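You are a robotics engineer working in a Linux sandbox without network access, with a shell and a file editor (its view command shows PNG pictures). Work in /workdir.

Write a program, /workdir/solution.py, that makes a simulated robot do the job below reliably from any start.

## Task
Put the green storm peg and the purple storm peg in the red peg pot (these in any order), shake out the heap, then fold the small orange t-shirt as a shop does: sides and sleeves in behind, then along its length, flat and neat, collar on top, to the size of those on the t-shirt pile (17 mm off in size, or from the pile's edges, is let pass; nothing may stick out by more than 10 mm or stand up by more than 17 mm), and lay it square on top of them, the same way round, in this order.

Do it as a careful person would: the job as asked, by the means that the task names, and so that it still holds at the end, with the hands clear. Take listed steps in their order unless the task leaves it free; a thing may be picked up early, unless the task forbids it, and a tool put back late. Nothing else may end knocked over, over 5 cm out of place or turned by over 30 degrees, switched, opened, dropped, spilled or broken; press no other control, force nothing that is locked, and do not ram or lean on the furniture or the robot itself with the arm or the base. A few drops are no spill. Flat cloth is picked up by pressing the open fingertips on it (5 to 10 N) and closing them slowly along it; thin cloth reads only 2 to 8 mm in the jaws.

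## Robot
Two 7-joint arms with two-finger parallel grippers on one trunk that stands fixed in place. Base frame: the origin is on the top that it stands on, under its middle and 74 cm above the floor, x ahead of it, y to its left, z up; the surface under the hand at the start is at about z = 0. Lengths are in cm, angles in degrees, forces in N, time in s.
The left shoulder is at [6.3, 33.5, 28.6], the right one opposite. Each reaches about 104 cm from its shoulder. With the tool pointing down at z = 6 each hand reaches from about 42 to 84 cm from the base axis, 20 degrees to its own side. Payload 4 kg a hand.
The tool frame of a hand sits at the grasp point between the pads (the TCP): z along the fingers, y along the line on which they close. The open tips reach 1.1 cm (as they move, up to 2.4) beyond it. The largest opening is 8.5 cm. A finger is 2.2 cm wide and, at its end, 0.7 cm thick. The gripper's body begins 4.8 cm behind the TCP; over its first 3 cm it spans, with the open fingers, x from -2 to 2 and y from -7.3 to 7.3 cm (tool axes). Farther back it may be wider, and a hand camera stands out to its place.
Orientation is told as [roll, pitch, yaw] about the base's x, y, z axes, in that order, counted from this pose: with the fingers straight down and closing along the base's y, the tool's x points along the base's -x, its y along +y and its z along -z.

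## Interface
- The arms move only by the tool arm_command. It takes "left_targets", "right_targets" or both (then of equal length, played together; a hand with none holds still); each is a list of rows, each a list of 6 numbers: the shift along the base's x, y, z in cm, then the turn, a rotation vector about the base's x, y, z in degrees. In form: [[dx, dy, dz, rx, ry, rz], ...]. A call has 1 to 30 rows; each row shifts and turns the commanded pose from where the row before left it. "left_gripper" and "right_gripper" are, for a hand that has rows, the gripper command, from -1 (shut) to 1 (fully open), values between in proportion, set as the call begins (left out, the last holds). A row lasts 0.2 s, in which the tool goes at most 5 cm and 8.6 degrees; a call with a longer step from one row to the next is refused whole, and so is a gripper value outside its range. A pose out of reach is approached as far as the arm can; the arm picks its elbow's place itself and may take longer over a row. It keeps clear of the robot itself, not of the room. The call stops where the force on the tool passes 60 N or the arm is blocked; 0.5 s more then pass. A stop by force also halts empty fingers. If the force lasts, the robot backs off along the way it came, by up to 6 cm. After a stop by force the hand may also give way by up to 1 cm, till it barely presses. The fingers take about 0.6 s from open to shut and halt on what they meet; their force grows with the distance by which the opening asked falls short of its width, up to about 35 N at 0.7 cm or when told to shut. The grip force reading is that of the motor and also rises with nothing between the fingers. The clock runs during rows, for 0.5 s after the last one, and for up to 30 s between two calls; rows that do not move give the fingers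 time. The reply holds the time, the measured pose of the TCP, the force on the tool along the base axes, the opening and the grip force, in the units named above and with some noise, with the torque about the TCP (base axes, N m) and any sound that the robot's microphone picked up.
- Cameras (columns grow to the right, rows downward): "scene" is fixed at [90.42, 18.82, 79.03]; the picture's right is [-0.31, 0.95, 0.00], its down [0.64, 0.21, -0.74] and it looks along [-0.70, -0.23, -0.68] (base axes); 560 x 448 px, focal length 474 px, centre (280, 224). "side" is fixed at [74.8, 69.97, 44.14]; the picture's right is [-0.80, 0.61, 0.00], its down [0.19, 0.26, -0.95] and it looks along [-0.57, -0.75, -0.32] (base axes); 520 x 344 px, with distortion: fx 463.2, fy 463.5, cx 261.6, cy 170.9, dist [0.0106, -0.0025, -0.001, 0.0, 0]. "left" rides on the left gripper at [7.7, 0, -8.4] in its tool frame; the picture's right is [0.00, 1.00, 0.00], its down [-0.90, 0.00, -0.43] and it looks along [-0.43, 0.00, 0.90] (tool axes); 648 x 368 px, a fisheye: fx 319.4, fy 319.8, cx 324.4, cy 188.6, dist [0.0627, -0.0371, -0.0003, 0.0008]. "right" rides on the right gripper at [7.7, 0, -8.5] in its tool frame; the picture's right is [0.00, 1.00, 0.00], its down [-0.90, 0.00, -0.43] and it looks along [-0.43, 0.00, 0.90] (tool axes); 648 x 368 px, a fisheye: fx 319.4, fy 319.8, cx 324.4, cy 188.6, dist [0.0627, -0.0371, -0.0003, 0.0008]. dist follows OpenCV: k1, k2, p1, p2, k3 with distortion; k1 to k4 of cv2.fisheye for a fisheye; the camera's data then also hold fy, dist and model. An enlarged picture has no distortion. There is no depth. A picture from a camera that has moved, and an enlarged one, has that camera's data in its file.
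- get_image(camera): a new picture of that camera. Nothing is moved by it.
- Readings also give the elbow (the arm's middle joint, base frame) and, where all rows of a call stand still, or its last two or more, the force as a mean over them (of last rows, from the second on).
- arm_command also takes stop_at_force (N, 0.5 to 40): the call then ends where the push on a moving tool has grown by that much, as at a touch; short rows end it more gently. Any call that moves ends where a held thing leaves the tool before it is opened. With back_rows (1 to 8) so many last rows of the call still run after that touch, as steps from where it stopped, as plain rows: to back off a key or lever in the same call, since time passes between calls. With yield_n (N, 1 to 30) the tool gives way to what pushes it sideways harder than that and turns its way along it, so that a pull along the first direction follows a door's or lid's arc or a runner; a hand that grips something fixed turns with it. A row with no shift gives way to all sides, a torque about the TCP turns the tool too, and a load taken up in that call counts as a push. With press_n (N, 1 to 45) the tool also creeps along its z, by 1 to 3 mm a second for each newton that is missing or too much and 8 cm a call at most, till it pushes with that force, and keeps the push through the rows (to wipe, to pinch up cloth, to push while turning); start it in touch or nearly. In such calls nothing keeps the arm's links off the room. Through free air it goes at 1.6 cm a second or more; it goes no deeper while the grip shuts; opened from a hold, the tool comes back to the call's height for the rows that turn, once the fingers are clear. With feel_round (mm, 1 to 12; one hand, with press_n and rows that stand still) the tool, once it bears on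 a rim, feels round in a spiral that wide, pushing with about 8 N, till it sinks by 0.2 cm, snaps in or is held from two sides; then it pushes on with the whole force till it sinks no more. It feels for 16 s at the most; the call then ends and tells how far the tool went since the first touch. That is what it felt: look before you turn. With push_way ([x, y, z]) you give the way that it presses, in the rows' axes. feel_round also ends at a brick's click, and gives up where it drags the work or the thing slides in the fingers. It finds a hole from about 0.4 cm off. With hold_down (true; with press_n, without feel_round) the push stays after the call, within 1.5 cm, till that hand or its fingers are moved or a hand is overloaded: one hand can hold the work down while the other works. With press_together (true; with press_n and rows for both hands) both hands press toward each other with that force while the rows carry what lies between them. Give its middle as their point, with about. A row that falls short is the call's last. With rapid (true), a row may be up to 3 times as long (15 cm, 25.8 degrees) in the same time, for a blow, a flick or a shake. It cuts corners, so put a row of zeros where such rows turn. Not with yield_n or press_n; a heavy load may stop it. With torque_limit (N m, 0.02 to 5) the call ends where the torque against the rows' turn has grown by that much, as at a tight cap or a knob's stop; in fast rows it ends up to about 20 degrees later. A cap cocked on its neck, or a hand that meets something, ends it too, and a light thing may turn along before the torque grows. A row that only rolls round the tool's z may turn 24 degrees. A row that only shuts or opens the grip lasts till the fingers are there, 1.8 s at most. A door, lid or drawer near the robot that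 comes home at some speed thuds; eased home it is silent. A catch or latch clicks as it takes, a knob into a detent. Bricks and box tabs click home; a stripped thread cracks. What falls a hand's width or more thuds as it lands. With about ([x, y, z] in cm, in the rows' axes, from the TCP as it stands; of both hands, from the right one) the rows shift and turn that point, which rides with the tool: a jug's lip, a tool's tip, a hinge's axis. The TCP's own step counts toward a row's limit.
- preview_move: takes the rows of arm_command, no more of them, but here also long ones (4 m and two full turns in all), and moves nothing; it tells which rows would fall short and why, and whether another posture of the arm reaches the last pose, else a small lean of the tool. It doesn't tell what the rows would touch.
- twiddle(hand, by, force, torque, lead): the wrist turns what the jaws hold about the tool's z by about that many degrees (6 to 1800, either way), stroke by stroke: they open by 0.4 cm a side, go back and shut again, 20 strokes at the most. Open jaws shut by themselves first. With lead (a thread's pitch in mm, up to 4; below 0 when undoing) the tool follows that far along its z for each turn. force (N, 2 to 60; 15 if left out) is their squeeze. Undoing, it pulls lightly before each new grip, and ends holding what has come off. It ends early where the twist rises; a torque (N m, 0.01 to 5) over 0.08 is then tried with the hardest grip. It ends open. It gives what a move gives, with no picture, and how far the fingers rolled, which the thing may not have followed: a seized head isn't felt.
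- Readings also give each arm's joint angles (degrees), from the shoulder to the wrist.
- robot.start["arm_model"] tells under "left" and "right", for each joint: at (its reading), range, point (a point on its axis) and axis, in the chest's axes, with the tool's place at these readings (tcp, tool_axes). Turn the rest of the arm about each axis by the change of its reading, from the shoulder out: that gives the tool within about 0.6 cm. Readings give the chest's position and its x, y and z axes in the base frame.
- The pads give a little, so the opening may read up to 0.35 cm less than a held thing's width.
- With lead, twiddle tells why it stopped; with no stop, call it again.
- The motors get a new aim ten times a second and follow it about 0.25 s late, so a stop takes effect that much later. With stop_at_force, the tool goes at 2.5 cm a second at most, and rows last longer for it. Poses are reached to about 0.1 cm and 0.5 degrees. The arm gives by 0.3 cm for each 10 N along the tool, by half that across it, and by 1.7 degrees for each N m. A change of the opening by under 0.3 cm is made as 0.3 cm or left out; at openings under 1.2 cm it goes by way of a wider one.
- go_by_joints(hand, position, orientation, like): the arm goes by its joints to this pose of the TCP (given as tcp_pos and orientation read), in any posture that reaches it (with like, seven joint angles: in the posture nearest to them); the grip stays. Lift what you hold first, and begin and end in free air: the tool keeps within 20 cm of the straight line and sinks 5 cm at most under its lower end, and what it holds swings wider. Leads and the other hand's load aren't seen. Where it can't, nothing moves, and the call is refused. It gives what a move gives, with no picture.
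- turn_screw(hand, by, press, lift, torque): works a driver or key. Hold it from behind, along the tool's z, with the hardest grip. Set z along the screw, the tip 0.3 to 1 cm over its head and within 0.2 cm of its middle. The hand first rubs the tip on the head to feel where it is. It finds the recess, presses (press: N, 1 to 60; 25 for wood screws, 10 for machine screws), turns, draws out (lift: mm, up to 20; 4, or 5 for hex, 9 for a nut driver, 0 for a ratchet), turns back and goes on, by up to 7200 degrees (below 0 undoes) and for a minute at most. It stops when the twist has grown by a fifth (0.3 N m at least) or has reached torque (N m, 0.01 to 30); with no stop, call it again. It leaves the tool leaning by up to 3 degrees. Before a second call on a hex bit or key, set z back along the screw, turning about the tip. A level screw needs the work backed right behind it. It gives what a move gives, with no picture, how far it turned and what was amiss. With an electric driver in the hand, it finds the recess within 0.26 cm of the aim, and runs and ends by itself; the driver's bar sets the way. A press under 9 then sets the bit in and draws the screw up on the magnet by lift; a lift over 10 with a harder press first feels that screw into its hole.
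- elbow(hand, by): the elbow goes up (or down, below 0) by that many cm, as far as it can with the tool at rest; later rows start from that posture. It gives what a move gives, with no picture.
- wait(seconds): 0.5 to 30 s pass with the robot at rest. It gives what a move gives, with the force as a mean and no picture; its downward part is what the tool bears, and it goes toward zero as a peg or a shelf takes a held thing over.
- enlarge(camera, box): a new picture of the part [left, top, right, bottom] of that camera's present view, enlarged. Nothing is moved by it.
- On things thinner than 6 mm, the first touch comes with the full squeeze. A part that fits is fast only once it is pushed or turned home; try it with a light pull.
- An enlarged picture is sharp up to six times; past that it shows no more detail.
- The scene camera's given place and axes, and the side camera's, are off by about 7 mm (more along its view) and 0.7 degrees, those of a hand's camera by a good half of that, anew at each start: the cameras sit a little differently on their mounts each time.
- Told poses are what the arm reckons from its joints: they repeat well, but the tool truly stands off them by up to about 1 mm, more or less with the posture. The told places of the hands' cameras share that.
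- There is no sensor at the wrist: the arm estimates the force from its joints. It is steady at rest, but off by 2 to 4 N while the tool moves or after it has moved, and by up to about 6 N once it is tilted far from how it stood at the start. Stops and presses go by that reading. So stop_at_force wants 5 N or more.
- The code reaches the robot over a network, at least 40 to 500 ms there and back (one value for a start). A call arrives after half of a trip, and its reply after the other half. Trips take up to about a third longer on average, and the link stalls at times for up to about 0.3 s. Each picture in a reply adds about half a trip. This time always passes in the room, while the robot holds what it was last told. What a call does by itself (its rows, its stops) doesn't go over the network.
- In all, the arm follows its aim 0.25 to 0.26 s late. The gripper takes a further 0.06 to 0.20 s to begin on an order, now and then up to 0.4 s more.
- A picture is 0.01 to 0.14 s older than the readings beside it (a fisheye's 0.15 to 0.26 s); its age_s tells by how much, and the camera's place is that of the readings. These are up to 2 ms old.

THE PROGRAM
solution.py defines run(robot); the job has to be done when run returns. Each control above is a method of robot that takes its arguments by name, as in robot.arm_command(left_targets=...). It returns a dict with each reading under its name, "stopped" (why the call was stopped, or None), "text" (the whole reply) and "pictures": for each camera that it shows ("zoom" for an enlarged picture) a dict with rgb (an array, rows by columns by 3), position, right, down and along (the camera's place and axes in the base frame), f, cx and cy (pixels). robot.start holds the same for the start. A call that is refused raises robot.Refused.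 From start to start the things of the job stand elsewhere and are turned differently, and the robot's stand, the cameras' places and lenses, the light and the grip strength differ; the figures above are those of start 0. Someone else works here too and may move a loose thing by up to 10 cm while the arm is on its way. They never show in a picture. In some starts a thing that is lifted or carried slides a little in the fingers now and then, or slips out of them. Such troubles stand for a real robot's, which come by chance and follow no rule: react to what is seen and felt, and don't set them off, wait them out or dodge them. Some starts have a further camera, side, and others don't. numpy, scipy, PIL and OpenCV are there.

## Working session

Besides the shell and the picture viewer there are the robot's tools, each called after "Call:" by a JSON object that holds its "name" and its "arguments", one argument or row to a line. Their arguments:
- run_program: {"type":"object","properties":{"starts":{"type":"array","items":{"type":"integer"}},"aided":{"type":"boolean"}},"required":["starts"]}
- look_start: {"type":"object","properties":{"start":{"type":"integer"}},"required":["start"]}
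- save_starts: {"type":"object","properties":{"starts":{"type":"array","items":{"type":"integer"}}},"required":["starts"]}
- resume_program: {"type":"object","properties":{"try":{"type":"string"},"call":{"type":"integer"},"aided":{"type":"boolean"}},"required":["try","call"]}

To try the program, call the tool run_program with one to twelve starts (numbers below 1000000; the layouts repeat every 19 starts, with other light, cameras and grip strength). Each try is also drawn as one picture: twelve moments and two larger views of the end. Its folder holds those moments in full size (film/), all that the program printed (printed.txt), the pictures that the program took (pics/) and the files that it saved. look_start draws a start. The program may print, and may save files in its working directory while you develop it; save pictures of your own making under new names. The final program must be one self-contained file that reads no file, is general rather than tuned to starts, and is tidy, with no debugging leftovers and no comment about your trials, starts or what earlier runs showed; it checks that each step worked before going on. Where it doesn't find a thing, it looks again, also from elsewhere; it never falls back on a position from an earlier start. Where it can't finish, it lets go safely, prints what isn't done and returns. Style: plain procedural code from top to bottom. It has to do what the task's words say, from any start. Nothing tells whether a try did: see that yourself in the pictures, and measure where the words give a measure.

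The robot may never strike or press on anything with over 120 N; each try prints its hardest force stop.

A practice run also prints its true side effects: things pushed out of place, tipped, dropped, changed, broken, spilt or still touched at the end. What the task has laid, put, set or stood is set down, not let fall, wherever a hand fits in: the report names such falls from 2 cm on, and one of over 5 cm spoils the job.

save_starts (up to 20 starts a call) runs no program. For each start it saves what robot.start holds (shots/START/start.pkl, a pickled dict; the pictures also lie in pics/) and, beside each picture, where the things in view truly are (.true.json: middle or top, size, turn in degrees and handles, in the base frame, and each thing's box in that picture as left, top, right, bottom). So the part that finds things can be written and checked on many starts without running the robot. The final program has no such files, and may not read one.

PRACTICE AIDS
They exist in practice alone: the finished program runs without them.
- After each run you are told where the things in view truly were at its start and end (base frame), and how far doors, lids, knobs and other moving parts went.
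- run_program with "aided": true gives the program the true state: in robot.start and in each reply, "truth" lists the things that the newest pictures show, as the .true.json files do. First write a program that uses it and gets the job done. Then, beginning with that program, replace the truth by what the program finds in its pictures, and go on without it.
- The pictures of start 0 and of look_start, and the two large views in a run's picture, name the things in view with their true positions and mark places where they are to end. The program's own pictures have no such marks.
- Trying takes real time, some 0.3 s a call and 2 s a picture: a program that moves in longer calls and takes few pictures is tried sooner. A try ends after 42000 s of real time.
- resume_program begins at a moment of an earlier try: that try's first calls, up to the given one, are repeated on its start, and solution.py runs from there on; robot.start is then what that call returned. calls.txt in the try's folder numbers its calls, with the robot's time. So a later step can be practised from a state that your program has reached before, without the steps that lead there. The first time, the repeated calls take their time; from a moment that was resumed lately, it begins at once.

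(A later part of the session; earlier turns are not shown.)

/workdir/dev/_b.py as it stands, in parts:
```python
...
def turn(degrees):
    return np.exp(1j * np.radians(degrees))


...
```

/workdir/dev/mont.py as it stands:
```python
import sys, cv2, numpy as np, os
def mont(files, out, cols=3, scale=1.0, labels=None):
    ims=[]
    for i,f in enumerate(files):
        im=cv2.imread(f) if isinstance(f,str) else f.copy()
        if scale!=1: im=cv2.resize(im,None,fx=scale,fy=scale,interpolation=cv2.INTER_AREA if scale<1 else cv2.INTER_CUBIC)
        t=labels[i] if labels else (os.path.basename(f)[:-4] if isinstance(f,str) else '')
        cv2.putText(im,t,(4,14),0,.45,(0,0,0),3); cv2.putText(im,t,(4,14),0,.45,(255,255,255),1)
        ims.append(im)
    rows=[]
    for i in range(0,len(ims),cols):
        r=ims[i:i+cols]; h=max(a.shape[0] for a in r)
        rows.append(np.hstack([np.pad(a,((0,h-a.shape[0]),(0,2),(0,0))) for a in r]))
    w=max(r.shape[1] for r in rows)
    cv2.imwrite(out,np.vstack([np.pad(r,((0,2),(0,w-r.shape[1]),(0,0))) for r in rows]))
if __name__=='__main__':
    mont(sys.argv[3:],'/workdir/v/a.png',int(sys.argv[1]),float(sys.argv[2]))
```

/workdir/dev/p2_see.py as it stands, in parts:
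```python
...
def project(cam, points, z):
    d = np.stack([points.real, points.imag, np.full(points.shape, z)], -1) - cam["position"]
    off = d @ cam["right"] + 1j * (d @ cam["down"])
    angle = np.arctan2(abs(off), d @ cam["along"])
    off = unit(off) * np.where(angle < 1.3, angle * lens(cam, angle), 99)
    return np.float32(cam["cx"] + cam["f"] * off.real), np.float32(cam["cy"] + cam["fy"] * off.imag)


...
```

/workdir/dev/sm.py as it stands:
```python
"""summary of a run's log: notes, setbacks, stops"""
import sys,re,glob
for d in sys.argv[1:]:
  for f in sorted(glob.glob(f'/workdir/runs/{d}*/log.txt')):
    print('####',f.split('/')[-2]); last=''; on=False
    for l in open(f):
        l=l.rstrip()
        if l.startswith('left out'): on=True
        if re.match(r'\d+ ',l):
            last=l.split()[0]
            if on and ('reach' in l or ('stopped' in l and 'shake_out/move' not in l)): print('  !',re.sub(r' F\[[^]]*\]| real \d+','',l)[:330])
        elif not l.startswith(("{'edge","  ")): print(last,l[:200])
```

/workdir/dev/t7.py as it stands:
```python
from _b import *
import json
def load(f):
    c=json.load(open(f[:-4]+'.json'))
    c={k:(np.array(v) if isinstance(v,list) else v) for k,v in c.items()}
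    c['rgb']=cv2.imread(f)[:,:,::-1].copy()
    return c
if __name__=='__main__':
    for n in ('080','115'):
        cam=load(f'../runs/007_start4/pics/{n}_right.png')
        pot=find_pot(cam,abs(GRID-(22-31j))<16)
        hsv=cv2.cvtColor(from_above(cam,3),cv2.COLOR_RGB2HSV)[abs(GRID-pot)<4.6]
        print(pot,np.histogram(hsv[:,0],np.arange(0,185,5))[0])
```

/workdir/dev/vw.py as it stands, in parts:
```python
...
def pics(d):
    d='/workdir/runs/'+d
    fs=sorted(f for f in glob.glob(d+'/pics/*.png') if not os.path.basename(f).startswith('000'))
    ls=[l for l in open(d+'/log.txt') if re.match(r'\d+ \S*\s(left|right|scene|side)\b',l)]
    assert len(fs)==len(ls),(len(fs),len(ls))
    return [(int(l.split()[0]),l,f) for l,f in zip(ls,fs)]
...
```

Call:
{"name": "run_program", "arguments": {
  "starts": [115,123,21,30,41,50,62,71,83,92,103,112],
  "aided": true
}}

```text
start 115: the program ran to its end; ended at 371 s after 194 calls; force stops 0; side effects: none; picture: runs/010_start115/film.png
truly, at the start (base frame, cm): green storm peg middle [43.6, -23.9, 1.2], turned -79.0 degrees; red peg pot middle [27.4, -25.3, 3.4], turned -175.0 degrees; purple storm peg middle [37.6, -24.4, 1.2], turned -93.0 degrees; small orange t-shirt middle [36.8, -3.6, 3.0], its own corners (two of the hem, then the upper outer ends) [[36.0, 3.5, 0.2], [36.6, -2.0, 0.1], [26.6, -7.2, 0.1], [44.3, 2.4, 0.1]], the middle of its top edge [34.1, -12.2, 0.4], 20% lying open; peg tray middle [34.2, -24.7, 0.6], turned 95.0 degrees
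truly, at the end (base frame, cm): green storm peg middle [24.4, -26.2, 1.6], turned 37.0 degrees; red peg pot middle [25.0, -27.1, 3.4], turned -160.0 degrees; purple storm peg middle [24.6, -26.6, 3.2], turned -148.0 degrees; small orange t-shirt middle [31.5, 3.2, 0.6], its own corners (two of the hem, then the upper outer ends) [[51.8, -11.5, 0.8], [49.5, 20.7, 0.7], [21.7, 26.8, 0.6], [24.2, -18.3, 0.1]], the middle of its top edge [32.6, 4.3, 0.6], 69% lying open

start 123: the program ran to its end; ended at 334 s after 175 calls; force stops 0; side effects: none; picture: runs/010_start123/film.png
truly, at the start (base frame, cm): green storm peg middle [41.4, -28.4, 1.2], turned -91.0 degrees; red peg pot middle [25.2, -26.3, 3.4], turned 173.0 degrees; purple storm peg middle [35.4, -27.6, 1.2], turned -105.0 degrees; small orange t-shirt middle [29.2, 3.1, 3.0], its own corners (two of the hem, then the upper outer ends) [[30.0, -3.9, 0.2], [29.4, 1.6, 0.1], [39.4, 6.8, 0.1], [21.7, -2.8, 0.1]], the middle of its top edge [31.9, 11.8, 0.4], 20% lying open; peg tray middle [31.9, -27.2, 0.6], turned 83.0 degrees
truly, at the end (base frame, cm): green storm peg middle [25.0, -24.9, 1.6], turned -164.0 degrees; red peg pot middle [24.9, -24.9, 3.4], turned 169.0 degrees; purple storm peg middle [24.8, -25.0, 3.2], turned -165.0 degrees; small orange t-shirt middle [25.4, 8.8, 0.9], its own corners (two of the hem, then the upper outer ends) [[29.5, 27.4, 0.5], [28.7, 29.1, 0.2], [39.2, 2.8, 0.5], [31.3, 2.8, 2.7]], the middle of its top edge [18.1, -10.7, 0.2], 58% lying open

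start 21: the program ran to its end; ended at 428 s after 202 calls; force stops 0; side effects: none; picture: runs/010_start21/film.png
truly, at the start (base frame, cm): green storm peg middle [39.1, -28.3, 1.2], turned -96.0 degrees; red peg pot middle [23.2, -25.0, 3.4], turned 168.0 degrees; purple storm peg middle [33.2, -27.1, 1.2], turned -110.0 degrees; small orange t-shirt middle [29.2, 3.1, 3.0], its own corners (two of the hem, then the upper outer ends) [[30.0, -3.9, 0.2], [29.4, 1.6, 0.1], [39.4, 6.8, 0.1], [21.7, -2.8, 0.1]], the middle of its top edge [31.9, 11.8, 0.4], 20% lying open; peg tray middle [29.8, -26.4, 0.6], turned 78.0 degrees
truly, at the end (base frame, cm): green storm peg middle [23.3, -24.9, 1.6], turned -154.0 degrees; red peg pot middle [23.4, -24.9, 3.4], turned 171.0 degrees; purple storm peg middle [23.7, -24.8, 3.2], turned -155.0 degrees; small orange t-shirt middle [37.1, 48.7, 7.9], its own corners (two of the hem, then the upper outer ends) [[27.1, 49.0, 6.7], [31.9, 59.1, 6.9], [35.8, 49.3, 6.7], [35.1, 49.3, 7.0]], the middle of its top edge [26.2, 52.0, 6.4], 26% lying open; folded yellow t-shirt middle [35.3, 49.3, 5.2], turned 69.0 degrees; folded green t-shirt middle [35.8, 49.0, 3.1], turned 70.0 degrees; folded blue t-shirt middle [35.2, 49.8, 1.0], turned 68.0 degrees

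start 30: the program ran to its end; ended at 381 s after 189 calls; force stops 0; side effects: none; picture: runs/010_start30/film.png
truly, at the start (base frame, cm): green storm peg middle [43.0, -24.3, 1.2], turned -82.0 degrees; red peg pot middle [26.7, -24.9, 3.4], turned -178.0 degrees; purple storm peg middle [37.0, -24.5, 1.2], turned -96.0 degrees; small orange t-shirt middle [34.2, -1.9, 3.0], its own corners (two of the hem, then the upper outer ends) [[35.0, -8.9, 0.2], [34.4, -3.4, 0.1], [44.4, 1.8, 0.1], [26.7, -7.8, 0.1]], the middle of its top edge [36.9, 6.8, 0.4], 20% lying open; peg tray middle [33.5, -24.6, 0.6], turned 92.0 degrees; folded yellow t-shirt middle [35.9, 43.1, 5.2], turned 85.0 degrees; folded green t-shirt middle [36.4, 42.9, 3.1], turned 86.0 degrees; folded blue t-shirt middle [35.5, 44.2, 1.0], turned 83.0 degrees
truly, at the end (base frame, cm): green storm peg middle [27.1, -25.5, 1.6], turned -157.0 degrees; red peg pot middle [26.9, -25.6, 3.4], turned -176.0 degrees; purple storm peg middle [27.4, -25.4, 3.2], turned -156.0 degrees; small orange t-shirt middle [36.6, 43.1, 7.9], its own corners (two of the hem, then the upper outer ends) [[28.8, 36.3, 6.7], [27.6, 50.2, 6.9], [36.9, 42.6, 6.7], [32.4, 47.3, 7.9]], the middle of its top edge [24.8, 45.0, 6.3], 27% lying open; folded yellow t-shirt middle [35.9, 43.1, 5.2], turned 85.0 degrees; folded green t-shirt middle [36.4, 42.9, 3.1], turned 86.0 degrees; folded blue t-shirt middle [35.5, 44.2, 1.0], turned 83.0 degrees; peg tray middle [33.5, -24.6, 0.6], turned 92.0 degrees

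start 41: the program ran to its end; ended at 619 s after 321 calls; force stops 0; side effects: none; picture: runs/010_start41/film.png
truly, at the start (base frame, cm): green storm peg middle [41.9, -29.6, 1.2], turned -98.0 degrees; red peg pot middle [26.1, -25.6, 3.4], turned 166.0 degrees; purple storm peg middle [36.1, -28.1, 1.2], turned -112.0 degrees; small orange t-shirt middle [29.2, 3.1, 3.0], its own corners (two of the hem, then the upper outer ends) [[30.0, -3.9, 0.2], [29.4, 1.6, 0.1], [39.4, 6.8, 0.1], [21.7, -2.8, 0.1]], the middle of its top edge [31.9, 11.8, 0.4], 20% lying open; peg tray middle [32.7, -27.3, 0.6], turned 76.0 degrees
truly, at the end (base frame, cm): green storm peg middle [26.5, -25.9, 1.6], turned -160.0 degrees; red peg pot middle [26.1, -25.6, 3.4], turned 165.0 degrees; purple storm peg middle [26.4, -25.5, 3.2], turned -158.0 degrees; small orange t-shirt middle [34.2, 8.3, 0.3], its own corners (two of the hem, then the upper outer ends) [[11.8, -8.6, 0.2], [11.3, 23.2, 0.8], [47.1, 26.5, 1.7], [45.9, -14.6, 0.9]], the middle of its top edge [53.9, 9.7, 0.2], 97% lying open

start 50: the program ran to its end; ended at 529 s after 270 calls; force stops 0; side effects: none; picture: runs/010_start50/film.png
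truly, at the start (base frame, cm): green storm peg middle [46.5, -36.2, 1.2], turned -92.0 degrees; red peg pot middle [30.4, -34.0, 3.4], turned 172.0 degrees; purple storm peg middle [40.6, -35.4, 1.2], turned -106.0 degrees; small orange t-shirt middle [34.2, -6.9, 3.0], its own corners (two of the hem, then the upper outer ends) [[35.0, -13.9, 0.2], [34.4, -8.4, 0.1], [44.4, -3.2, 0.1], [26.7, -12.8, 0.1]], the middle of its top edge [36.9, 1.8, 0.4], 20% lying open; peg tray middle [37.1, -34.9, 0.6], turned 82.0 degrees
truly, at the end (base frame, cm): green storm peg middle [30.3, -34.2, 1.6], turned -4.0 degrees; red peg pot middle [30.1, -34.0, 3.4], turned 172.0 degrees; purple storm peg middle [30.3, -33.7, 3.2], turned 176.0 degrees; small orange t-shirt middle [38.3, 42.1, 8.3], its own corners (two of the hem, then the upper outer ends) [[27.0, 34.3, 7.3], [28.6, 46.1, 6.9], [40.3, 41.0, 6.7], [37.4, 46.7, 7.2]], the middle of its top edge [29.3, 40.9, 6.5], 21% lying open; folded yellow t-shirt middle [35.9, 42.6, 5.2], turned 93.0 degrees; folded green t-shirt middle [36.5, 42.6, 3.1], turned 94.0 degrees; folded blue t-shirt middle [35.1, 43.1, 1.0], turned 92.0 degrees

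start 62: the program ran to its end; ended at 475 s after 255 calls; force stops 0; side effects: none; picture: runs/010_start62/film.png
truly, at the start (base frame, cm): green storm peg middle [44.0, -26.4, 1.2], turned -91.0 degrees; red peg pot middle [27.8, -24.3, 3.4], turned 173.0 degrees; purple storm peg middle [38.0, -25.6, 1.2], turned -105.0 degrees; small orange t-shirt middle [34.2, -1.9, 3.0], its own corners (two of the hem, then the upper outer ends) [[35.0, -8.9, 0.2], [34.4, -3.4, 0.1], [44.4, 1.8, 0.1], [26.7, -7.8, 0.1]], the middle of its top edge [36.9, 6.8, 0.4], 20% lying open; peg tray middle [34.5, -25.2, 0.6], turned 83.0 degrees; folded yellow t-shirt middle [39.8, 42.4, 5.2], turned 94.0 degrees; folded green t-shirt middle [40.4, 42.4, 3.1], turned 95.0 degrees; folded blue t-shirt middle [39.1, 42.8, 1.0], turned 93.0 degrees
truly, at the end (base frame, cm): green storm peg middle [26.8, -24.7, 1.9], turned -157.0 degrees; red peg pot middle [27.2, -26.4, 3.8], turned 180.0 degrees; purple storm peg middle [27.7, -26.5, 2.1], turned -153.0 degrees; small orange t-shirt middle [42.7, 42.8, 7.7], its own corners (two of the hem, then the upper outer ends) [[34.0, 36.0, 6.6], [32.6, 45.8, 7.0], [40.1, 48.4, 7.2], [40.9, 40.1, 6.7]], the middle of its top edge [31.8, 40.5, 6.4], 26% lying open; folded yellow t-shirt middle [39.8, 42.5, 5.2], turned 94.0 degrees; folded green t-shirt middle [40.4, 42.4, 3.1], turned 95.0 degrees; folded blue t-shirt middle [39.1, 42.8, 1.0], turned 93.0 degrees; peg tray middle [35.6, -24.5, 0.6], turned 84.0 degrees

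start 71: the program ran to its end; ended at 497 s after 256 calls; force stops 0; side effects: none; picture: runs/010_start71/film.png
truly, at the start (base frame, cm): green storm peg middle [42.5, -38.6, 1.2], turned -100.0 degrees; red peg pot middle [26.8, -34.0, 3.4], turned 164.0 degrees; purple storm peg middle [36.7, -36.9, 1.2], turned -114.0 degrees; small orange t-shirt middle [29.2, -6.9, 3.0], its own corners (two of the hem, then the upper outer ends) [[30.0, -13.9, 0.2], [29.4, -8.4, 0.1], [39.4, -3.2, 0.1], [21.7, -12.8, 0.1]], the middle of its top edge [31.9, 1.8, 0.4], 20% lying open; peg tray middle [33.4, -36.0, 0.6], turned 74.0 degrees
truly, at the end (base frame, cm): green storm peg middle [27.1, -34.1, 1.6], turned -3.0 degrees; red peg pot middle [26.8, -34.1, 3.4], turned 163.0 degrees; purple storm peg middle [26.7, -33.8, 3.2], turned 180.0 degrees; small orange t-shirt middle [33.9, 41.3, 7.9], its own corners (two of the hem, then the upper outer ends) [[22.8, 38.2, 6.7], [26.9, 51.2, 6.6], [36.3, 45.1, 6.7], [34.1, 40.1, 6.7]], the middle of its top edge [23.7, 43.1, 6.4], 24% lying open; folded yellow t-shirt middle [31.2, 41.8, 5.2], turned 79.0 degrees; folded green t-shirt middle [31.7, 41.5, 3.1], turned 80.0 degrees; folded blue t-shirt middle [30.9, 43.0, 1.0], turned 78.0 degrees; foam block middle [23.3, 22.0, -20.1], turned 84.0 degrees; carbon filter middle [19.8, 15.4, -20.8], turned 93.0 degrees; foam block middle [23.3, 27.0, -20.1], turned 96.0 degrees; carbon filter middle [19.8, 7.7, -20.8], turned 87.0 degrees; water pump middle [16.5, 25.3, -19.5], turned 98.0 degrees; grooved post middle [21.5, -5.9, -16.6], turned 90.0 degrees; filter tray middle [11.5, 17.0, -21.4], turned 90.0 degrees; grooved post middle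 [21.5, -10.7, -16.6], turned 90.0 degrees; cascade saucer middle [20.2, 37.3, -20.7], turned 90.0 degrees

start 83: the program ran to its end; ended at 450 s after 204 calls; force stops 2, the hardest at 60 N; side effects: none; picture: runs/010_start83/film.png
truly, at the start (base frame, cm): green storm peg middle [41.1, -23.4, 1.2], turned -64.0 degrees; red peg pot middle [25.7, -28.9, 3.4], turned -160.0 degrees; purple storm peg middle [35.4, -25.4, 1.2], turned -78.0 degrees; small orange t-shirt middle [29.2, 3.1, 3.0], its own corners (two of the hem, then the upper outer ends) [[30.0, -3.9, 0.2], [29.4, 1.6, 0.1], [39.4, 6.8, 0.1], [21.7, -2.8, 0.1]], the middle of its top edge [31.9, 11.8, 0.4], 20% lying open; peg tray middle [32.1, -26.6, 0.6], turned 110.0 degrees
truly, at the end (base frame, cm): green storm peg middle [26.3, -28.7, 1.6], turned 11.0 degrees; red peg pot middle [25.8, -28.9, 3.4], turned -162.0 degrees; purple storm peg middle [25.7, -28.8, 3.2], turned -170.0 degrees; small orange t-shirt middle [29.6, 4.2, 3.0], its own corners (two of the hem, then the upper outer ends) [[32.2, -1.7, 3.3], [24.0, 5.4, 0.1], [34.9, 3.0, 0.1], [32.1, 1.4, 6.2]], the middle of its top edge [34.4, 3.3, 3.3], 17% lying open; peg tray middle [32.1, -26.6, 0.6], turned 110.0 degrees

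start 92: the program ran to its end; ended at 451 s after 230 calls; force stops 0; side effects: none; picture: runs/010_start92/film.png
truly, at the start (base frame, cm): green storm peg middle [41.9, -25.1, 1.2], turned -78.0 degrees; red peg pot middle [25.7, -26.9, 3.4], turned -174.0 degrees; purple storm peg middle [35.9, -25.7, 1.2], turned -92.0 degrees; small orange t-shirt middle [31.8, 1.4, 3.0], its own corners (two of the hem, then the upper outer ends) [[31.0, 8.5, 0.2], [31.6, 3.0, 0.1], [21.6, -2.2, 0.1], [39.3, 7.4, 0.1]], the middle of its top edge [29.1, -7.2, 0.4], 20% lying open; peg tray middle [32.4, -26.1, 0.6], turned 96.0 degrees
truly, at the end (base frame, cm): green storm peg middle [25.6, -26.2, 1.6], turned -160.0 degrees; red peg pot middle [25.6, -26.6, 3.4], turned -172.0 degrees; purple storm peg middle [25.9, -26.1, 3.2], turned -163.0 degrees; small orange t-shirt middle [35.3, 50.9, 8.1], its own corners (two of the hem, then the upper outer ends) [[25.4, 46.8, 6.9], [24.6, 54.8, 7.1], [36.0, 53.4, 6.9], [34.5, 49.4, 8.6]], the middle of its top edge [23.9, 49.7, 6.7], 24% lying open; folded yellow t-shirt middle [34.6, 51.0, 5.2], turned 95.0 degrees; folded green t-shirt middle [35.2, 51.0, 3.1], turned 96.0 degrees; folded blue t-shirt middle [33.7, 51.2, 1.0], turned 94.0 degrees

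start 103: the program ran to its end; ended at 408 s after 183 calls; force stops 0; side effects: none; picture: runs/010_start103/film.png
truly, at the start (base frame, cm): green storm peg middle [39.0, -27.0, 1.2], turned -87.0 degrees; red peg pot middle [22.7, -26.0, 3.4], turned 177.0 degrees; purple storm peg middle [33.0, -26.7, 1.2], turned -101.0 degrees; small orange t-shirt middle [29.2, 3.1, 3.0], its own corners (two of the hem, then the upper outer ends) [[30.0, -3.9, 0.2], [29.4, 1.6, 0.1], [39.4, 6.8, 0.1], [21.7, -2.8, 0.1]], the middle of its top edge [31.9, 11.8, 0.4], 20% lying open; peg tray middle [29.5, -26.4, 0.6], turned 87.0 degrees
truly, at the end (base frame, cm): green storm peg middle [22.2, -26.0, 1.6], turned -155.0 degrees; red peg pot middle [22.7, -26.0, 3.4], turned 177.0 degrees; purple storm peg middle [22.3, -26.1, 3.2], turned -159.0 degrees; small orange t-shirt middle [33.0, 55.0, 7.8], its own corners (two of the hem, then the upper outer ends) [[28.0, 48.1, 6.5], [19.9, 52.6, 7.1], [32.6, 56.4, 6.7], [32.4, 53.9, 8.8]], the middle of its top edge [24.9, 49.4, 6.4], 25% lying open; folded yellow t-shirt middle [30.5, 53.1, 5.2], turned 121.0 degrees; folded green t-shirt middle [31.0, 53.3, 3.1], turned 122.0 degrees; folded blue t-shirt middle [29.8, 53.7, 1.0], turned 119.0 degrees

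start 112: the program ran to its end; ended at 390 s after 205 calls; force stops 0; side effects: none; picture: runs/010_start112/film.png
truly, at the start (base frame, cm): green storm peg middle [40.3, -25.3, 1.2], turned -76.0 degrees; red peg pot middle [24.2, -27.6, 3.4], turned -172.0 degrees; purple storm peg middle [34.4, -26.1, 1.2], turned -90.0 degrees; small orange t-shirt middle [31.8, 1.4, 3.0], its own corners (two of the hem, then the upper outer ends) [[31.0, 8.5, 0.2], [31.6, 3.0, 0.1], [21.6, -2.2, 0.1], [39.3, 7.4, 0.1]], the middle of its top edge [29.1, -7.2, 0.4], 20% lying open; peg tray middle [30.9, -26.6, 0.6], turned 98.0 degrees; folded yellow t-shirt middle [28.6, 47.4, 5.2], turned 83.0 degrees; folded green t-shirt middle [29.2, 47.2, 3.1], turned 85.0 degrees; folded blue t-shirt middle [28.2, 48.6, 1.0], turned 82.0 degrees
truly, at the end (base frame, cm): green storm peg middle [24.6, -27.4, 1.6], turned -161.0 degrees; red peg pot middle [24.8, -27.0, 3.4], turned -169.0 degrees; purple storm peg middle [24.5, -27.2, 3.2], turned -161.0 degrees; small orange t-shirt middle [29.8, 46.7, 7.8], its own corners (two of the hem, then the upper outer ends) [[22.4, 44.6, 6.8], [22.4, 56.7, 6.7], [30.5, 46.7, 6.7], [28.5, 44.4, 8.4]], the middle of its top edge [18.3, 48.1, 6.4], 29% lying open; folded yellow t-shirt middle [28.6, 47.4, 5.2], turned 83.0 degrees; folded green t-shirt middle [29.2, 47.2, 3.1], turned 85.0 degrees; folded blue t-shirt middle [28.2, 48.6, 1.0], turned 82.0 degrees
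```

```bash
cd /workdir/dev; python3 sm.py 010 | grep -v "STATE\|left out \[\]\|tip .* k \|^[0-9]* side \|bites" | sed "s/{'attempts.*'rounds': \(.\), 'low': 14,/V r\1/; s/'//g" | cut -c1-170 | grep -v "shake_out/move"
```

```text
#### 010_start103
 V r4 slacks: (2.5, 0), wipe: 2, hem: 3, hands: 2, deep: 1.5, bite: 6, force: 10, lean: 20}
99 span 52.6 39.4
107 neck (39-3.5j) -36.2 9.4
126 fit (54.9+5.6j) 0.2 area 1453.1 miss [0.3 0.8 1.4 1.6]
139 fit (54.8+0.4j) 1.2 miss [0.2 0.3 0.4 0.6]
149 strip [10.  10.4] [9.6 7.9] top -0.2 (-43.1+7.8j) (-42.4-5.3j)
162 folded (44.2+0.6j) 0.0 22.6 20.5 pile (30.5+53.2j) -146.9 22.7 18.9
179 on pile: off (-1.8-0.3j) turn -2.4 size 22.8 18.9
#### 010_start112
 V r4 slacks: (2.5, 0), wipe: 2, hem: 3, hands: 2, deep: 1.5, bite: 6, force: 10, lean: 20}
107 span 53.7 41.3
114 neck (34.2-3.4j) -44.0 6.6
132 fit (54.7+3.7j) 1.0 area 1395.6 miss [0.4 1.1 4.2 4.8]
132 neck (53.7+3.2j) 2.4 6.0
150 fit (55.2+4.1j) 0.2 area 1497.8 miss [0.5 1.  1.4 2. ]
163 fit (55+0.4j) 1.8 miss [0.2 0.3 0.5 0.7]
172 strip [ 9.  10.3] [10.1  7.7] top -0.7 (-43.2+7.7j) (-42.6-5.1j)
185 folded (42.7-0.5j) -2.3 21.8 20.6 pile (29.1+47.1j) 174.0 22.7 19.0
202 on pile: off (1.3-3.2j) turn 6.6 size 23.1 16.9
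#### 010_start115
 V r2 slacks: (2.5, 0), wipe: 0, hem: 3, hands: 1, deep: 1.5, bite: 5, force: 7, lean: 30}
82 span 50.9 36.6
89 neck (22.5+7j) -178.0 21.2
89 SETBACK the shirts neck does not show
123 span 51.9 39.8
130 neck (43.2-8.2j) -32.9 5.5
148 fit (57.6+4.1j) -2.4 area 1196.6 miss [0.6 2.8 7.6 9.3]
148 neck (52.2+13.8j) -5.1 19.6
148 SETBACK the shirts neck does not show
182 span 48.3 38.0
190 neck (51.1+7.5j) 5.4 22.0
190 SETBACK the shirts neck does not show
192 SETBACK the shirt would not lie flat
  ! 194 put_back/release/release/move t 370.9  [right hand out of reach, approached as far as the arm can: row 10 (row 10: joint 6 at its end (1 is at the shoulder); shor
#### 010_start123
 V r2 slacks: (2.5, 0), wipe: 0, hem: 3, hands: 1, deep: 1.5, bite: 5, force: 7, lean: 30}
82 span 49.3 36.3
89 neck (32.5+25.6j) 28.4 19.1
89 SETBACK the shirts neck does not show
123 span 45.8 37.2
130 neck (15.1-5.8j) -175.0 19.3
130 SETBACK the shirts neck does not show
164 span 46.4 35.6
171 neck (27.5+29.8j) 63.5 18.2
171 SETBACK the shirts neck does not show
173 SETBACK the shirt would not lie flat
  ! 175 put_back/release/release/move t 334.2  [left hand out of reach, approached as far as the arm can: row 9 (row 9: joint 6 at its end (1 is at the shoulder); short b
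#### 010_start21
 V r3 slacks: (2.5, 0), wipe: 3, hem: 3, hands: 2, deep: 1.5, bite: 5, force: 7, lean: 0}
41 the green peg is not in the jaws
119 span 51.2 40.5
126 neck (38.2-2.7j) -38.7 10.9
145 fit (54.6+5.8j) -0.6 area 1448.3 miss [0.2 0.5 1.1 1.4]
158 fit (54.5-0j) 0.2 miss [0.2 0.3 0.5 0.7]
167 strip [10.2 10.5] [8.2 7. ] top -0.6 (-43.3+7.9j) (-42.4-4.4j)
181 folded (43.3+0.5j) 0.0 21.6 19.6 pile (35.7+49.1j) 160.6 22.6 18.5
197 on pile: off (1.1-3.1j) turn 19.7 size 23.4 16.4
#### 010_start30
 V r3 slacks: (2.5, 0), wipe: 3, hem: 3, hands: 2, deep: 1.5, bite: 5, force: 7, lean: 0}
90 span 48.1 41.3
98 neck (41.9-4.1j) -38.9 5.9
116 fit (57+7.2j) -0.4 area 1348.0 miss [0.6 1.6 2.6 3.2]
116 neck (53.8+7.8j) -6.0 12.3
134 fit (57.6+6.8j) -0.0 area 1440.9 miss [0.5 0.7 0.9 1.6]
148 fit (57.6+0.8j) 1.1 miss [0.3 0.4 0.4 0.5]
157 strip [10.  10.7] [8.9 6.5] top -0.7 (-42.5+8.1j) (-41.8-3.9j)
170 folded (45.4+1.2j) -1.0 21.2 19.6 pile (36+43.1j) 176.7 22.6 18.7
186 on pile: off (1.5-2.2j) turn 2.5 size 22.2 16.1
#### 010_start41
 V r4 slacks: (2.5, 0.7), wipe: 3, hem: 3, hands: 1, deep: 2, bite: 7, force: 12, lean: 0}
125 left out [green]
  ! 147 spread/shake_out/carry/move t 213.7  [left hand out of reach, approached as far as the arm can: row 17 (row 17: joint 1, 6 at its end (1 is at the shoulder); shor
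  ! 153 spread/shake_out/carry/move t 225.9  [right hand out of reach, approached as far as the arm can: row 14 (row 14: the arm would meet the other arm; short by 1.1 cm
  ! 154 spread/shake_out/carry/move t 226.8  [right hand out of reach, approached as far as the arm can: row 1 (row 1: the arm would meet the other arm; short by 11.5 cm 
  ! 155 spread/shake_out/carry/move t 227.8  [right hand out of reach, approached as far as the arm can: row 1 (row 1: the arm would meet the other arm; short by 3.2 cm a
159 missed left
162 missed left
162 SETBACK a pinch missed the cloth
  ! 176 spread/shake_out/carry/move t 276.6  [left hand out of reach, approached as far as the arm can: row 17 (row 17: joint 1, 6 at its end (1 is at the shoulder); shor
  ! 182 spread/shake_out/carry/move t 290.5  [right hand out of reach, approached as far as the arm can: row 14 (row 14: the arm would meet the other arm; short by 3.7 cm
  ! 183 spread/shake_out/carry/move t 291.5  [right hand out of reach, approached as far as the arm can: row 1 (row 1: the arm would meet the other arm; short by 11.1 cm 
  ! 192 spread/shake_out/carry/move t 320.4  [left hand out of reach, approached as far as the arm can: row 17 (row 17: joint 1, 6 at its end (1 is at the shoulder); shor
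198 span 51.7 40.2
206 neck (38.5+22.8j) 42.6 5.5
224 SETBACK the shirt lies on its back
258 span 53.1 41.7
265 neck (34+20.9j) 44.5 10.3
283 fit (54.9+9.1j) 1.6 area 1415.1 miss [0.4 0.7 3.8 4.5]
283 neck (53.6+10j) 1.7 6.3
301 fit (55.2+9.1j) 1.2 area 1430.2 miss [0.4 0.9 3.6 4.5]
301 neck (53.8+9.4j) 1.1 7.4
319 fit (55.1+9.1j) 1.6 area 1440.4 miss [0.5 0.9 3.3 4.3]
319 SETBACK the shirt would not lie flat
#### 010_start50
 V r4 slacks: (2.5, 0.7), wipe: 3, hem: 3, hands: 1, deep: 2, bite: 7, force: 12, lean: 0}
98 span 53.7 41.1
106 neck (38-7.7j) -45.4 11.9
125 fit (57.9-0.2j) -0.1 area 1362.5 miss [0.4 0.9 4.6 5.7]
125 neck (56.3-1.2j) 0.2 9.2
143 fit (57.6+0.1j) -0.2 area 1365.6 miss [0.3 0.7 4.6 6.1]
143 neck (56.1-0.9j) -0.1 8.4
162 fit (57.6-0.1j) -0.1 area 1399.2 miss [0.4 0.8 4.6 6.2]
194 span 51.1 39.1
202 neck (41+12.7j) 38.1 8.8
220 fit (57.4+1.3j) 1.3 area 1422.4 miss [0.3 0.4 0.6 0.7]
229 fit (57.3+0.6j) 1.0 miss [0.1 0.2 0.3 0.4]
238 strip [10.9 11.6] [8.3 7.3] top -0.8 (-42.2+9j) (-42.3-4.7j)
251 folded (47+2.3j) 3.7 22.3 20.5 pile (36.2+42.5j) -175.0 22.2 18.4
267 on pile: off (-0.4-0.5j) turn 7.6 size 17.5 16.5
#### 010_start62
 V r2 slacks: (2.5, -0.7), wipe: 0, hem: 3, hands: 2, deep: 2, bite: 7, force: 12, lean: 0}
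41 the green peg is not in the jaws
111 span 46.7 36.4
119 neck (23.1-4.7j) -180.0 20.4
119 SETBACK the shirts neck does not show
153 span 46.7 41.0
162 neck (43.4-5.2j) -41.1 6.0
165 missed right
183 fit (57.8+6.7j) -1.2 area 1336.9 miss [0.5 1.2 3.8 4.8]
183 neck (55.9+15.4j) 10.2 14.8
201 fit (58.3+4.9j) -2.6 area 1455.1 miss [0.6 1.  1.5 2.6]
214 fit (58.3+0.2j) 0.5 miss [0.2 0.3 0.4 0.5]
223 strip [10.   9.8] [8.4 7.5] top -0.8 (-43.5+7.2j) (-43.3-4.9j)
236 folded (46.5+0.6j) 3.0 22.1 19.2 pile (40.1+42.7j) -174.0 22.6 18.7
252 on pile: off (-1.1-1.7j) turn -1.5 size 22.4 16.0
#### 010_start71
 V r2 slacks: (2.5, -0.7), wipe: 0, hem: 3, hands: 2, deep: 2, bite: 7, force: 12, lean: 0}
82 span 52.6 40.4
90 neck (34.9-11.2j) -41.2 13.2
108 fit (53.1+2.2j) 1.3 area 1328.2 miss [0.5 1.  3.1 3.5]
108 neck (51.3+0.8j) -0.1 13.1
126 fit (55.2-0.9j) -1.3 area 1425.2 miss [0.4 0.9 3.9 4.5]
126 neck (53.9-1.2j) -0.4 6.9
144 fit (55.1-0.4j) -0.4 area 1439.6 miss [0.6 0.9 3.5 4.4]
177 span 49.7 41.4
184 neck (39+14.5j) 41.5 5.2
203 fit (55.3+0.8j) 1.0 area 1464.7 miss [0.3 0.7 1.2 1.3]
212 fit (54.8+0.6j) 1.9 miss [0.3 0.4 0.4 0.8]
221 strip [ 9.9 10. ] [9.1 7.8] top -0.4 (-42.7+7.4j) (-43.3-5.2j)
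234 folded (43.6+0j) 4.6 21.7 20.5 pile (31.6+41.5j) 169.1 22.4 18.7
250 on pile: off (-0.2-2.6j) turn 11.0 size 20.3 16.6
#### 010_start83
 V r3 slacks: (2.5, 0), wipe: 2, hem: 3, hands: 1, deep: 1.5, bite: 6, force: 10, lean: 45}
90 span 53.7 41.8
98 neck (37-0.6j) -35.5 7.6
116 fit (54.1+7.6j) 0.6 area 1264.3 miss [0.5 2.9 5.1 6.3]
116 neck (49.1+20.1j) 8.8 19.1
116 SETBACK the shirts neck does not show
  ! 128 spread/shake_out/carry/move t 266.2  [left hand out of reach, approached as far as the arm can: row 17 (row 17: joint 1, 6 at its end (1 is at the shoulder); shor
  ! 134 spread/shake_out/carry/move t 278.2  [right hand out of reach, approached as far as the arm can: row 13 (row 13: the arm would meet the other arm; short by 0.7 cm
  ! 135 spread/shake_out/carry/move t 279.2  [right hand out of reach, approached as far as the arm can: row 1 (row 1: the arm would meet the other arm; short by 10.9 cm 
  ! 144 spread/shake_out/carry/move t 308.2  [left hand out of reach, approached as far as the arm can: row 17 (row 17: joint 1, 6 at its end (1 is at the shoulder); shor
150 span 51.7 42.3
157 neck (38.4+26.2j) 25.6 5.0
  ! 158 lay_out/pinch/come_down/move t 342.2 stopped in row 11 (left hand): the force on the tool passed its limit at 60 N (the readings are from after the stop); the com
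160 missed left
  ! 161 lay_out/pinch/come_down/move t 348.1 stopped in row 7 (left hand): the force on the tool passed its limit at 60 N (the readings are from after the stop); the comm
163 missed left
163 SETBACK a pinch missed the cloth
  ! 183 spread/shake_out/carry/move t 403.4  [left hand out of reach, approached as far as the arm can: row 17 (row 17: joint 1, 6 at its end (1 is at the shoulder); shor
  ! 189 spread/shake_out/carry/move t 421.3  [right hand out of reach, approached as far as the arm can: row 13 (row 13: the arm would meet the other arm; short by 0.6 cm
  ! 190 spread/shake_out/carry/move t 422.4  [right hand out of reach, approached as far as the arm can: row 1 (row 1: the arm would meet the other arm; short by 11.0 cm 
  ! 191 spread/shake_out/carry/move t 423.4  [right hand out of reach, approached as far as the arm can: row 1 (row 1: the arm would meet the other arm; short by 3.3 cm a
195 missed left
198 missed left
198 SETBACK a pinch missed the cloth
202 SETBACK the shirt would not lie flat
#### 010_start92
 V r3 slacks: (2.5, 0), wipe: 2, hem: 3, hands: 1, deep: 1.5, bite: 6, force: 10, lean: 45}
90 span 51.1 41.9
97 neck (37.3-2.2j) -38.5 6.5
116 fit (53+6.5j) 0.8 area 1283.1 miss [0.5 1.5 4.3 5.9]
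116 neck (48+15.7j) 8.2 17.3
116 SETBACK the shirts neck does not show
  ! 144 spread/shake_out/carry/move t 283.1  [left hand out of reach, approached as far as the arm can: row 17 (row 17: joint 1, 6 at its end (1 is at the shoulder); shor
150 span 51.9 41.2
157 neck (35.6+19.8j) 46.1 3.8
176 fit (54.9+5.4j) 0.2 area 1434.7 miss [0.4 0.6 1.  1.5]
189 fit (54.5+0.1j) 0.7 miss [0.3 0.5 0.7 1. ]
198 strip [10.5 11.6] [8.8 7. ] top -0.5 (-41.7+9j) (-42.9-4.4j)
211 folded (44.5+0.8j) 1.2 22.2 19.8 pile (34.7+50.9j) -173.8 22.3 18.6
227 on pile: off (0.4-2.3j) turn -6.2 size 22.6 14.8
```

```bash
cd /workdir/dev; python3 vw.py 4 1.0 '010_start*:inspect/snap|finish/snap'
```

```text
(no output)
```

View /workdir/v/a.png

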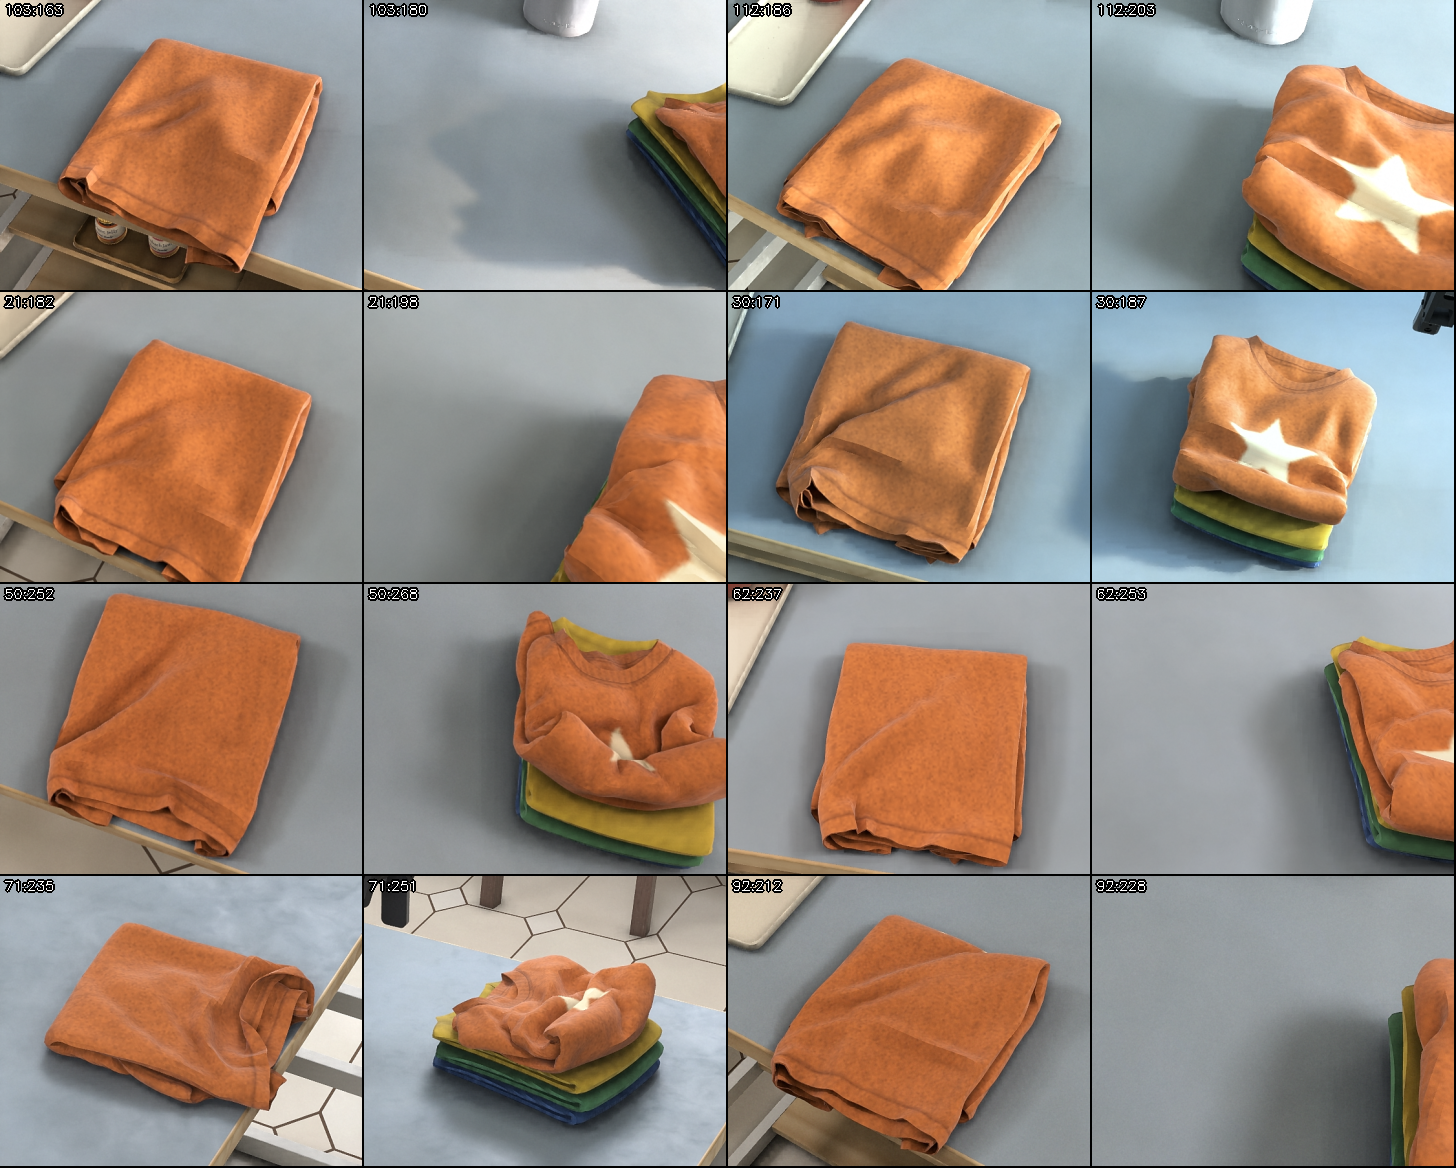

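```bash
cd /workdir/dev; cat > fin.py <<'E'
"""final views: from above in the pile's frame, and the low side view"""
import sys,re,glob,os
from _b import *
from mont import mont
from t7 import load
from vw import pics
ims=[];labels=[]
for spec in sys.argv[2:]:
  for d in sorted(os.path.basename(p) for p in glob.glob('/workdir/runs/'+spec)):
    txt=open('/workdir/runs/'+d+'/log.txt').read()
    m=re.findall(r'pile \(([-\d.+j]+)\) ([-\d.]+)',txt)
    if not m: continue
    pile,head=complex(m[-1][0]),turn(float(m[-1][1]))
    for n,l,f in pics(d):
        if 'inspect/picture' not in l: continue
        cam=load(f)
        if ' left' in l[:40]:
            g=(np.arange(320)-160)/10; P=pile+head*(-g[:,None]-1j*g[None,:])
            im=np.ascontiguousarray(cv2.remap(cam['rgb'],*project(cam,P,7.8),cv2.INTER_CUBIC)[...,::-1])
            cv2.rectangle(im,(160-94,160-114),(160+94,160+114),(255,255,255),1)
        else: im=np.ascontiguousarray(cam['rgb'][:320,114:534,::-1])
        ims.append(im); labels.append(f'{d[:3]}_{d[9:]}:{n} '+' '.join(re.findall(r'top [\d.]+',l)))
mont(ims,'/workdir/v/a.png',int(sys.argv[1]),1,labels)
E
cat p1_arms.py p2_see.py > _b.py; python3 fin.py 4 '010*'; grep -h "finish/look/look/picture\|inspect/picture left\|finish/look/picture" ../runs/010*/log.txt | cut -c1-400
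```

```text
161 finish/look/look/picture left own [[54.3, -3.7, -0.2], [54.8, 5.4, -1.7], [39.1, 2.4, 2.7], [41.1, -0.3, 2.0]] neck [51.6, 0.7, 0.2] open 0.3 top 3.5 
179 finish/inspect/picture left own [[28.0, 48.1, 6.5], [19.9, 52.6, 7.1], [32.6, 56.4, 6.7], [32.4, 53.9, 8.8]] neck [24.9, 49.4, 6.4] open 0.2 top 11.2 
184 finish/look/look/picture left own [[52.4, -3.7, 0.5], [53.7, 4.0, 0.2], [40.9, -0.9, 3.0], [41.3, -3.5, 0.7]] neck [52.1, 0.1, 0.2] open 0.3 top 3.7 
202 finish/inspect/picture left own [[22.4, 44.6, 6.8], [22.4, 56.7, 6.7], [30.5, 46.7, 6.7], [28.5, 44.4, 8.4]] neck [18.3, 48.1, 6.4] open 0.3 top 10.5 
180 finish/look/look/picture left own [[54.0, -1.9, 0.2], [54.0, 4.7, 0.7], [42.9, -2.5, 1.8], [40.9, -1.7, 1.4]] neck [51.6, 0.1, 0.2] open 0.3 top 4.4 
197 finish/inspect/picture left own [[27.1, 49.0, 6.7], [31.9, 59.1, 6.9], [35.8, 49.3, 6.7], [35.1, 49.3, 7.0]] neck [26.2, 52.0, 6.4] open 0.3 top 10.9 
169 finish/look/look/picture left own [[55.3, -2.4, 0.5], [56.1, 4.2, 0.8], [43.2, 1.8, 2.5], [47.4, 4.9, 1.2]] neck [55.1, 1.4, 0.2] open 0.3 top 4.9 
186 finish/inspect/picture left own [[28.8, 36.3, 6.7], [27.6, 50.2, 6.9], [36.9, 42.6, 6.7], [32.4, 47.3, 7.9]] neck [24.8, 45.0, 6.3] open 0.3 top 10.5 
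250 finish/look/look/picture left own [[58.5, -0.7, 0.2], [58.2, 8.4, 0.2], [46.1, 1.0, 2.9], [45.4, 6.3, 1.2]] neck [54.7, 1.7, 0.2] open 0.3 top 3.5 
267 finish/inspect/picture left own [[27.0, 34.3, 7.3], [28.6, 46.1, 6.9], [40.3, 41.0, 6.7], [37.4, 46.7, 7.2]] neck [29.3, 40.9, 6.5] open 0.2 top 14.0 
235 finish/look/look/picture left own [[56.7, -2.0, 0.2], [56.3, 3.4, 0.4], [45.9, 5.9, 1.2], [47.7, -2.4, 1.9]] neck [55.2, -0.3, 0.2] open 0.3 top 3.6 
252 finish/inspect/picture left own [[34.0, 36.0, 6.6], [32.6, 45.8, 7.0], [40.1, 48.4, 7.2], [40.9, 40.1, 6.7]] neck [31.8, 40.5, 6.4] open 0.3 top 10.9 
233 finish/look/look/picture left own [[54.4, -2.9, -0.7], [53.7, 5.7, 1.1], [39.7, 3.8, 1.4], [40.4, -2.8, 2.5]] neck [51.7, 1.0, 0.2] open 0.3 top 4.1 
250 finish/inspect/picture left own [[22.8, 38.2, 6.7], [26.9, 51.2, 6.6], [36.3, 45.1, 6.7], [34.1, 40.1, 6.7]] neck [23.7, 43.1, 6.4] open 0.2 top 12.2 
210 finish/look/look/picture left own [[55.4, -0.6, -0.2], [54.6, 7.6, -0.7], [40.3, 3.9, 2.6], [42.2, -0.5, 2.5]] neck [51.8, 0.8, 0.2] open 0.3 top 4.0 
227 finish/inspect/picture left own [[25.4, 46.8, 6.9], [24.6, 54.8, 7.1], [36.0, 53.4, 6.9], [34.5, 49.4, 8.6]] neck [23.9, 49.7, 6.7] open 0.2 top 10.9 
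```

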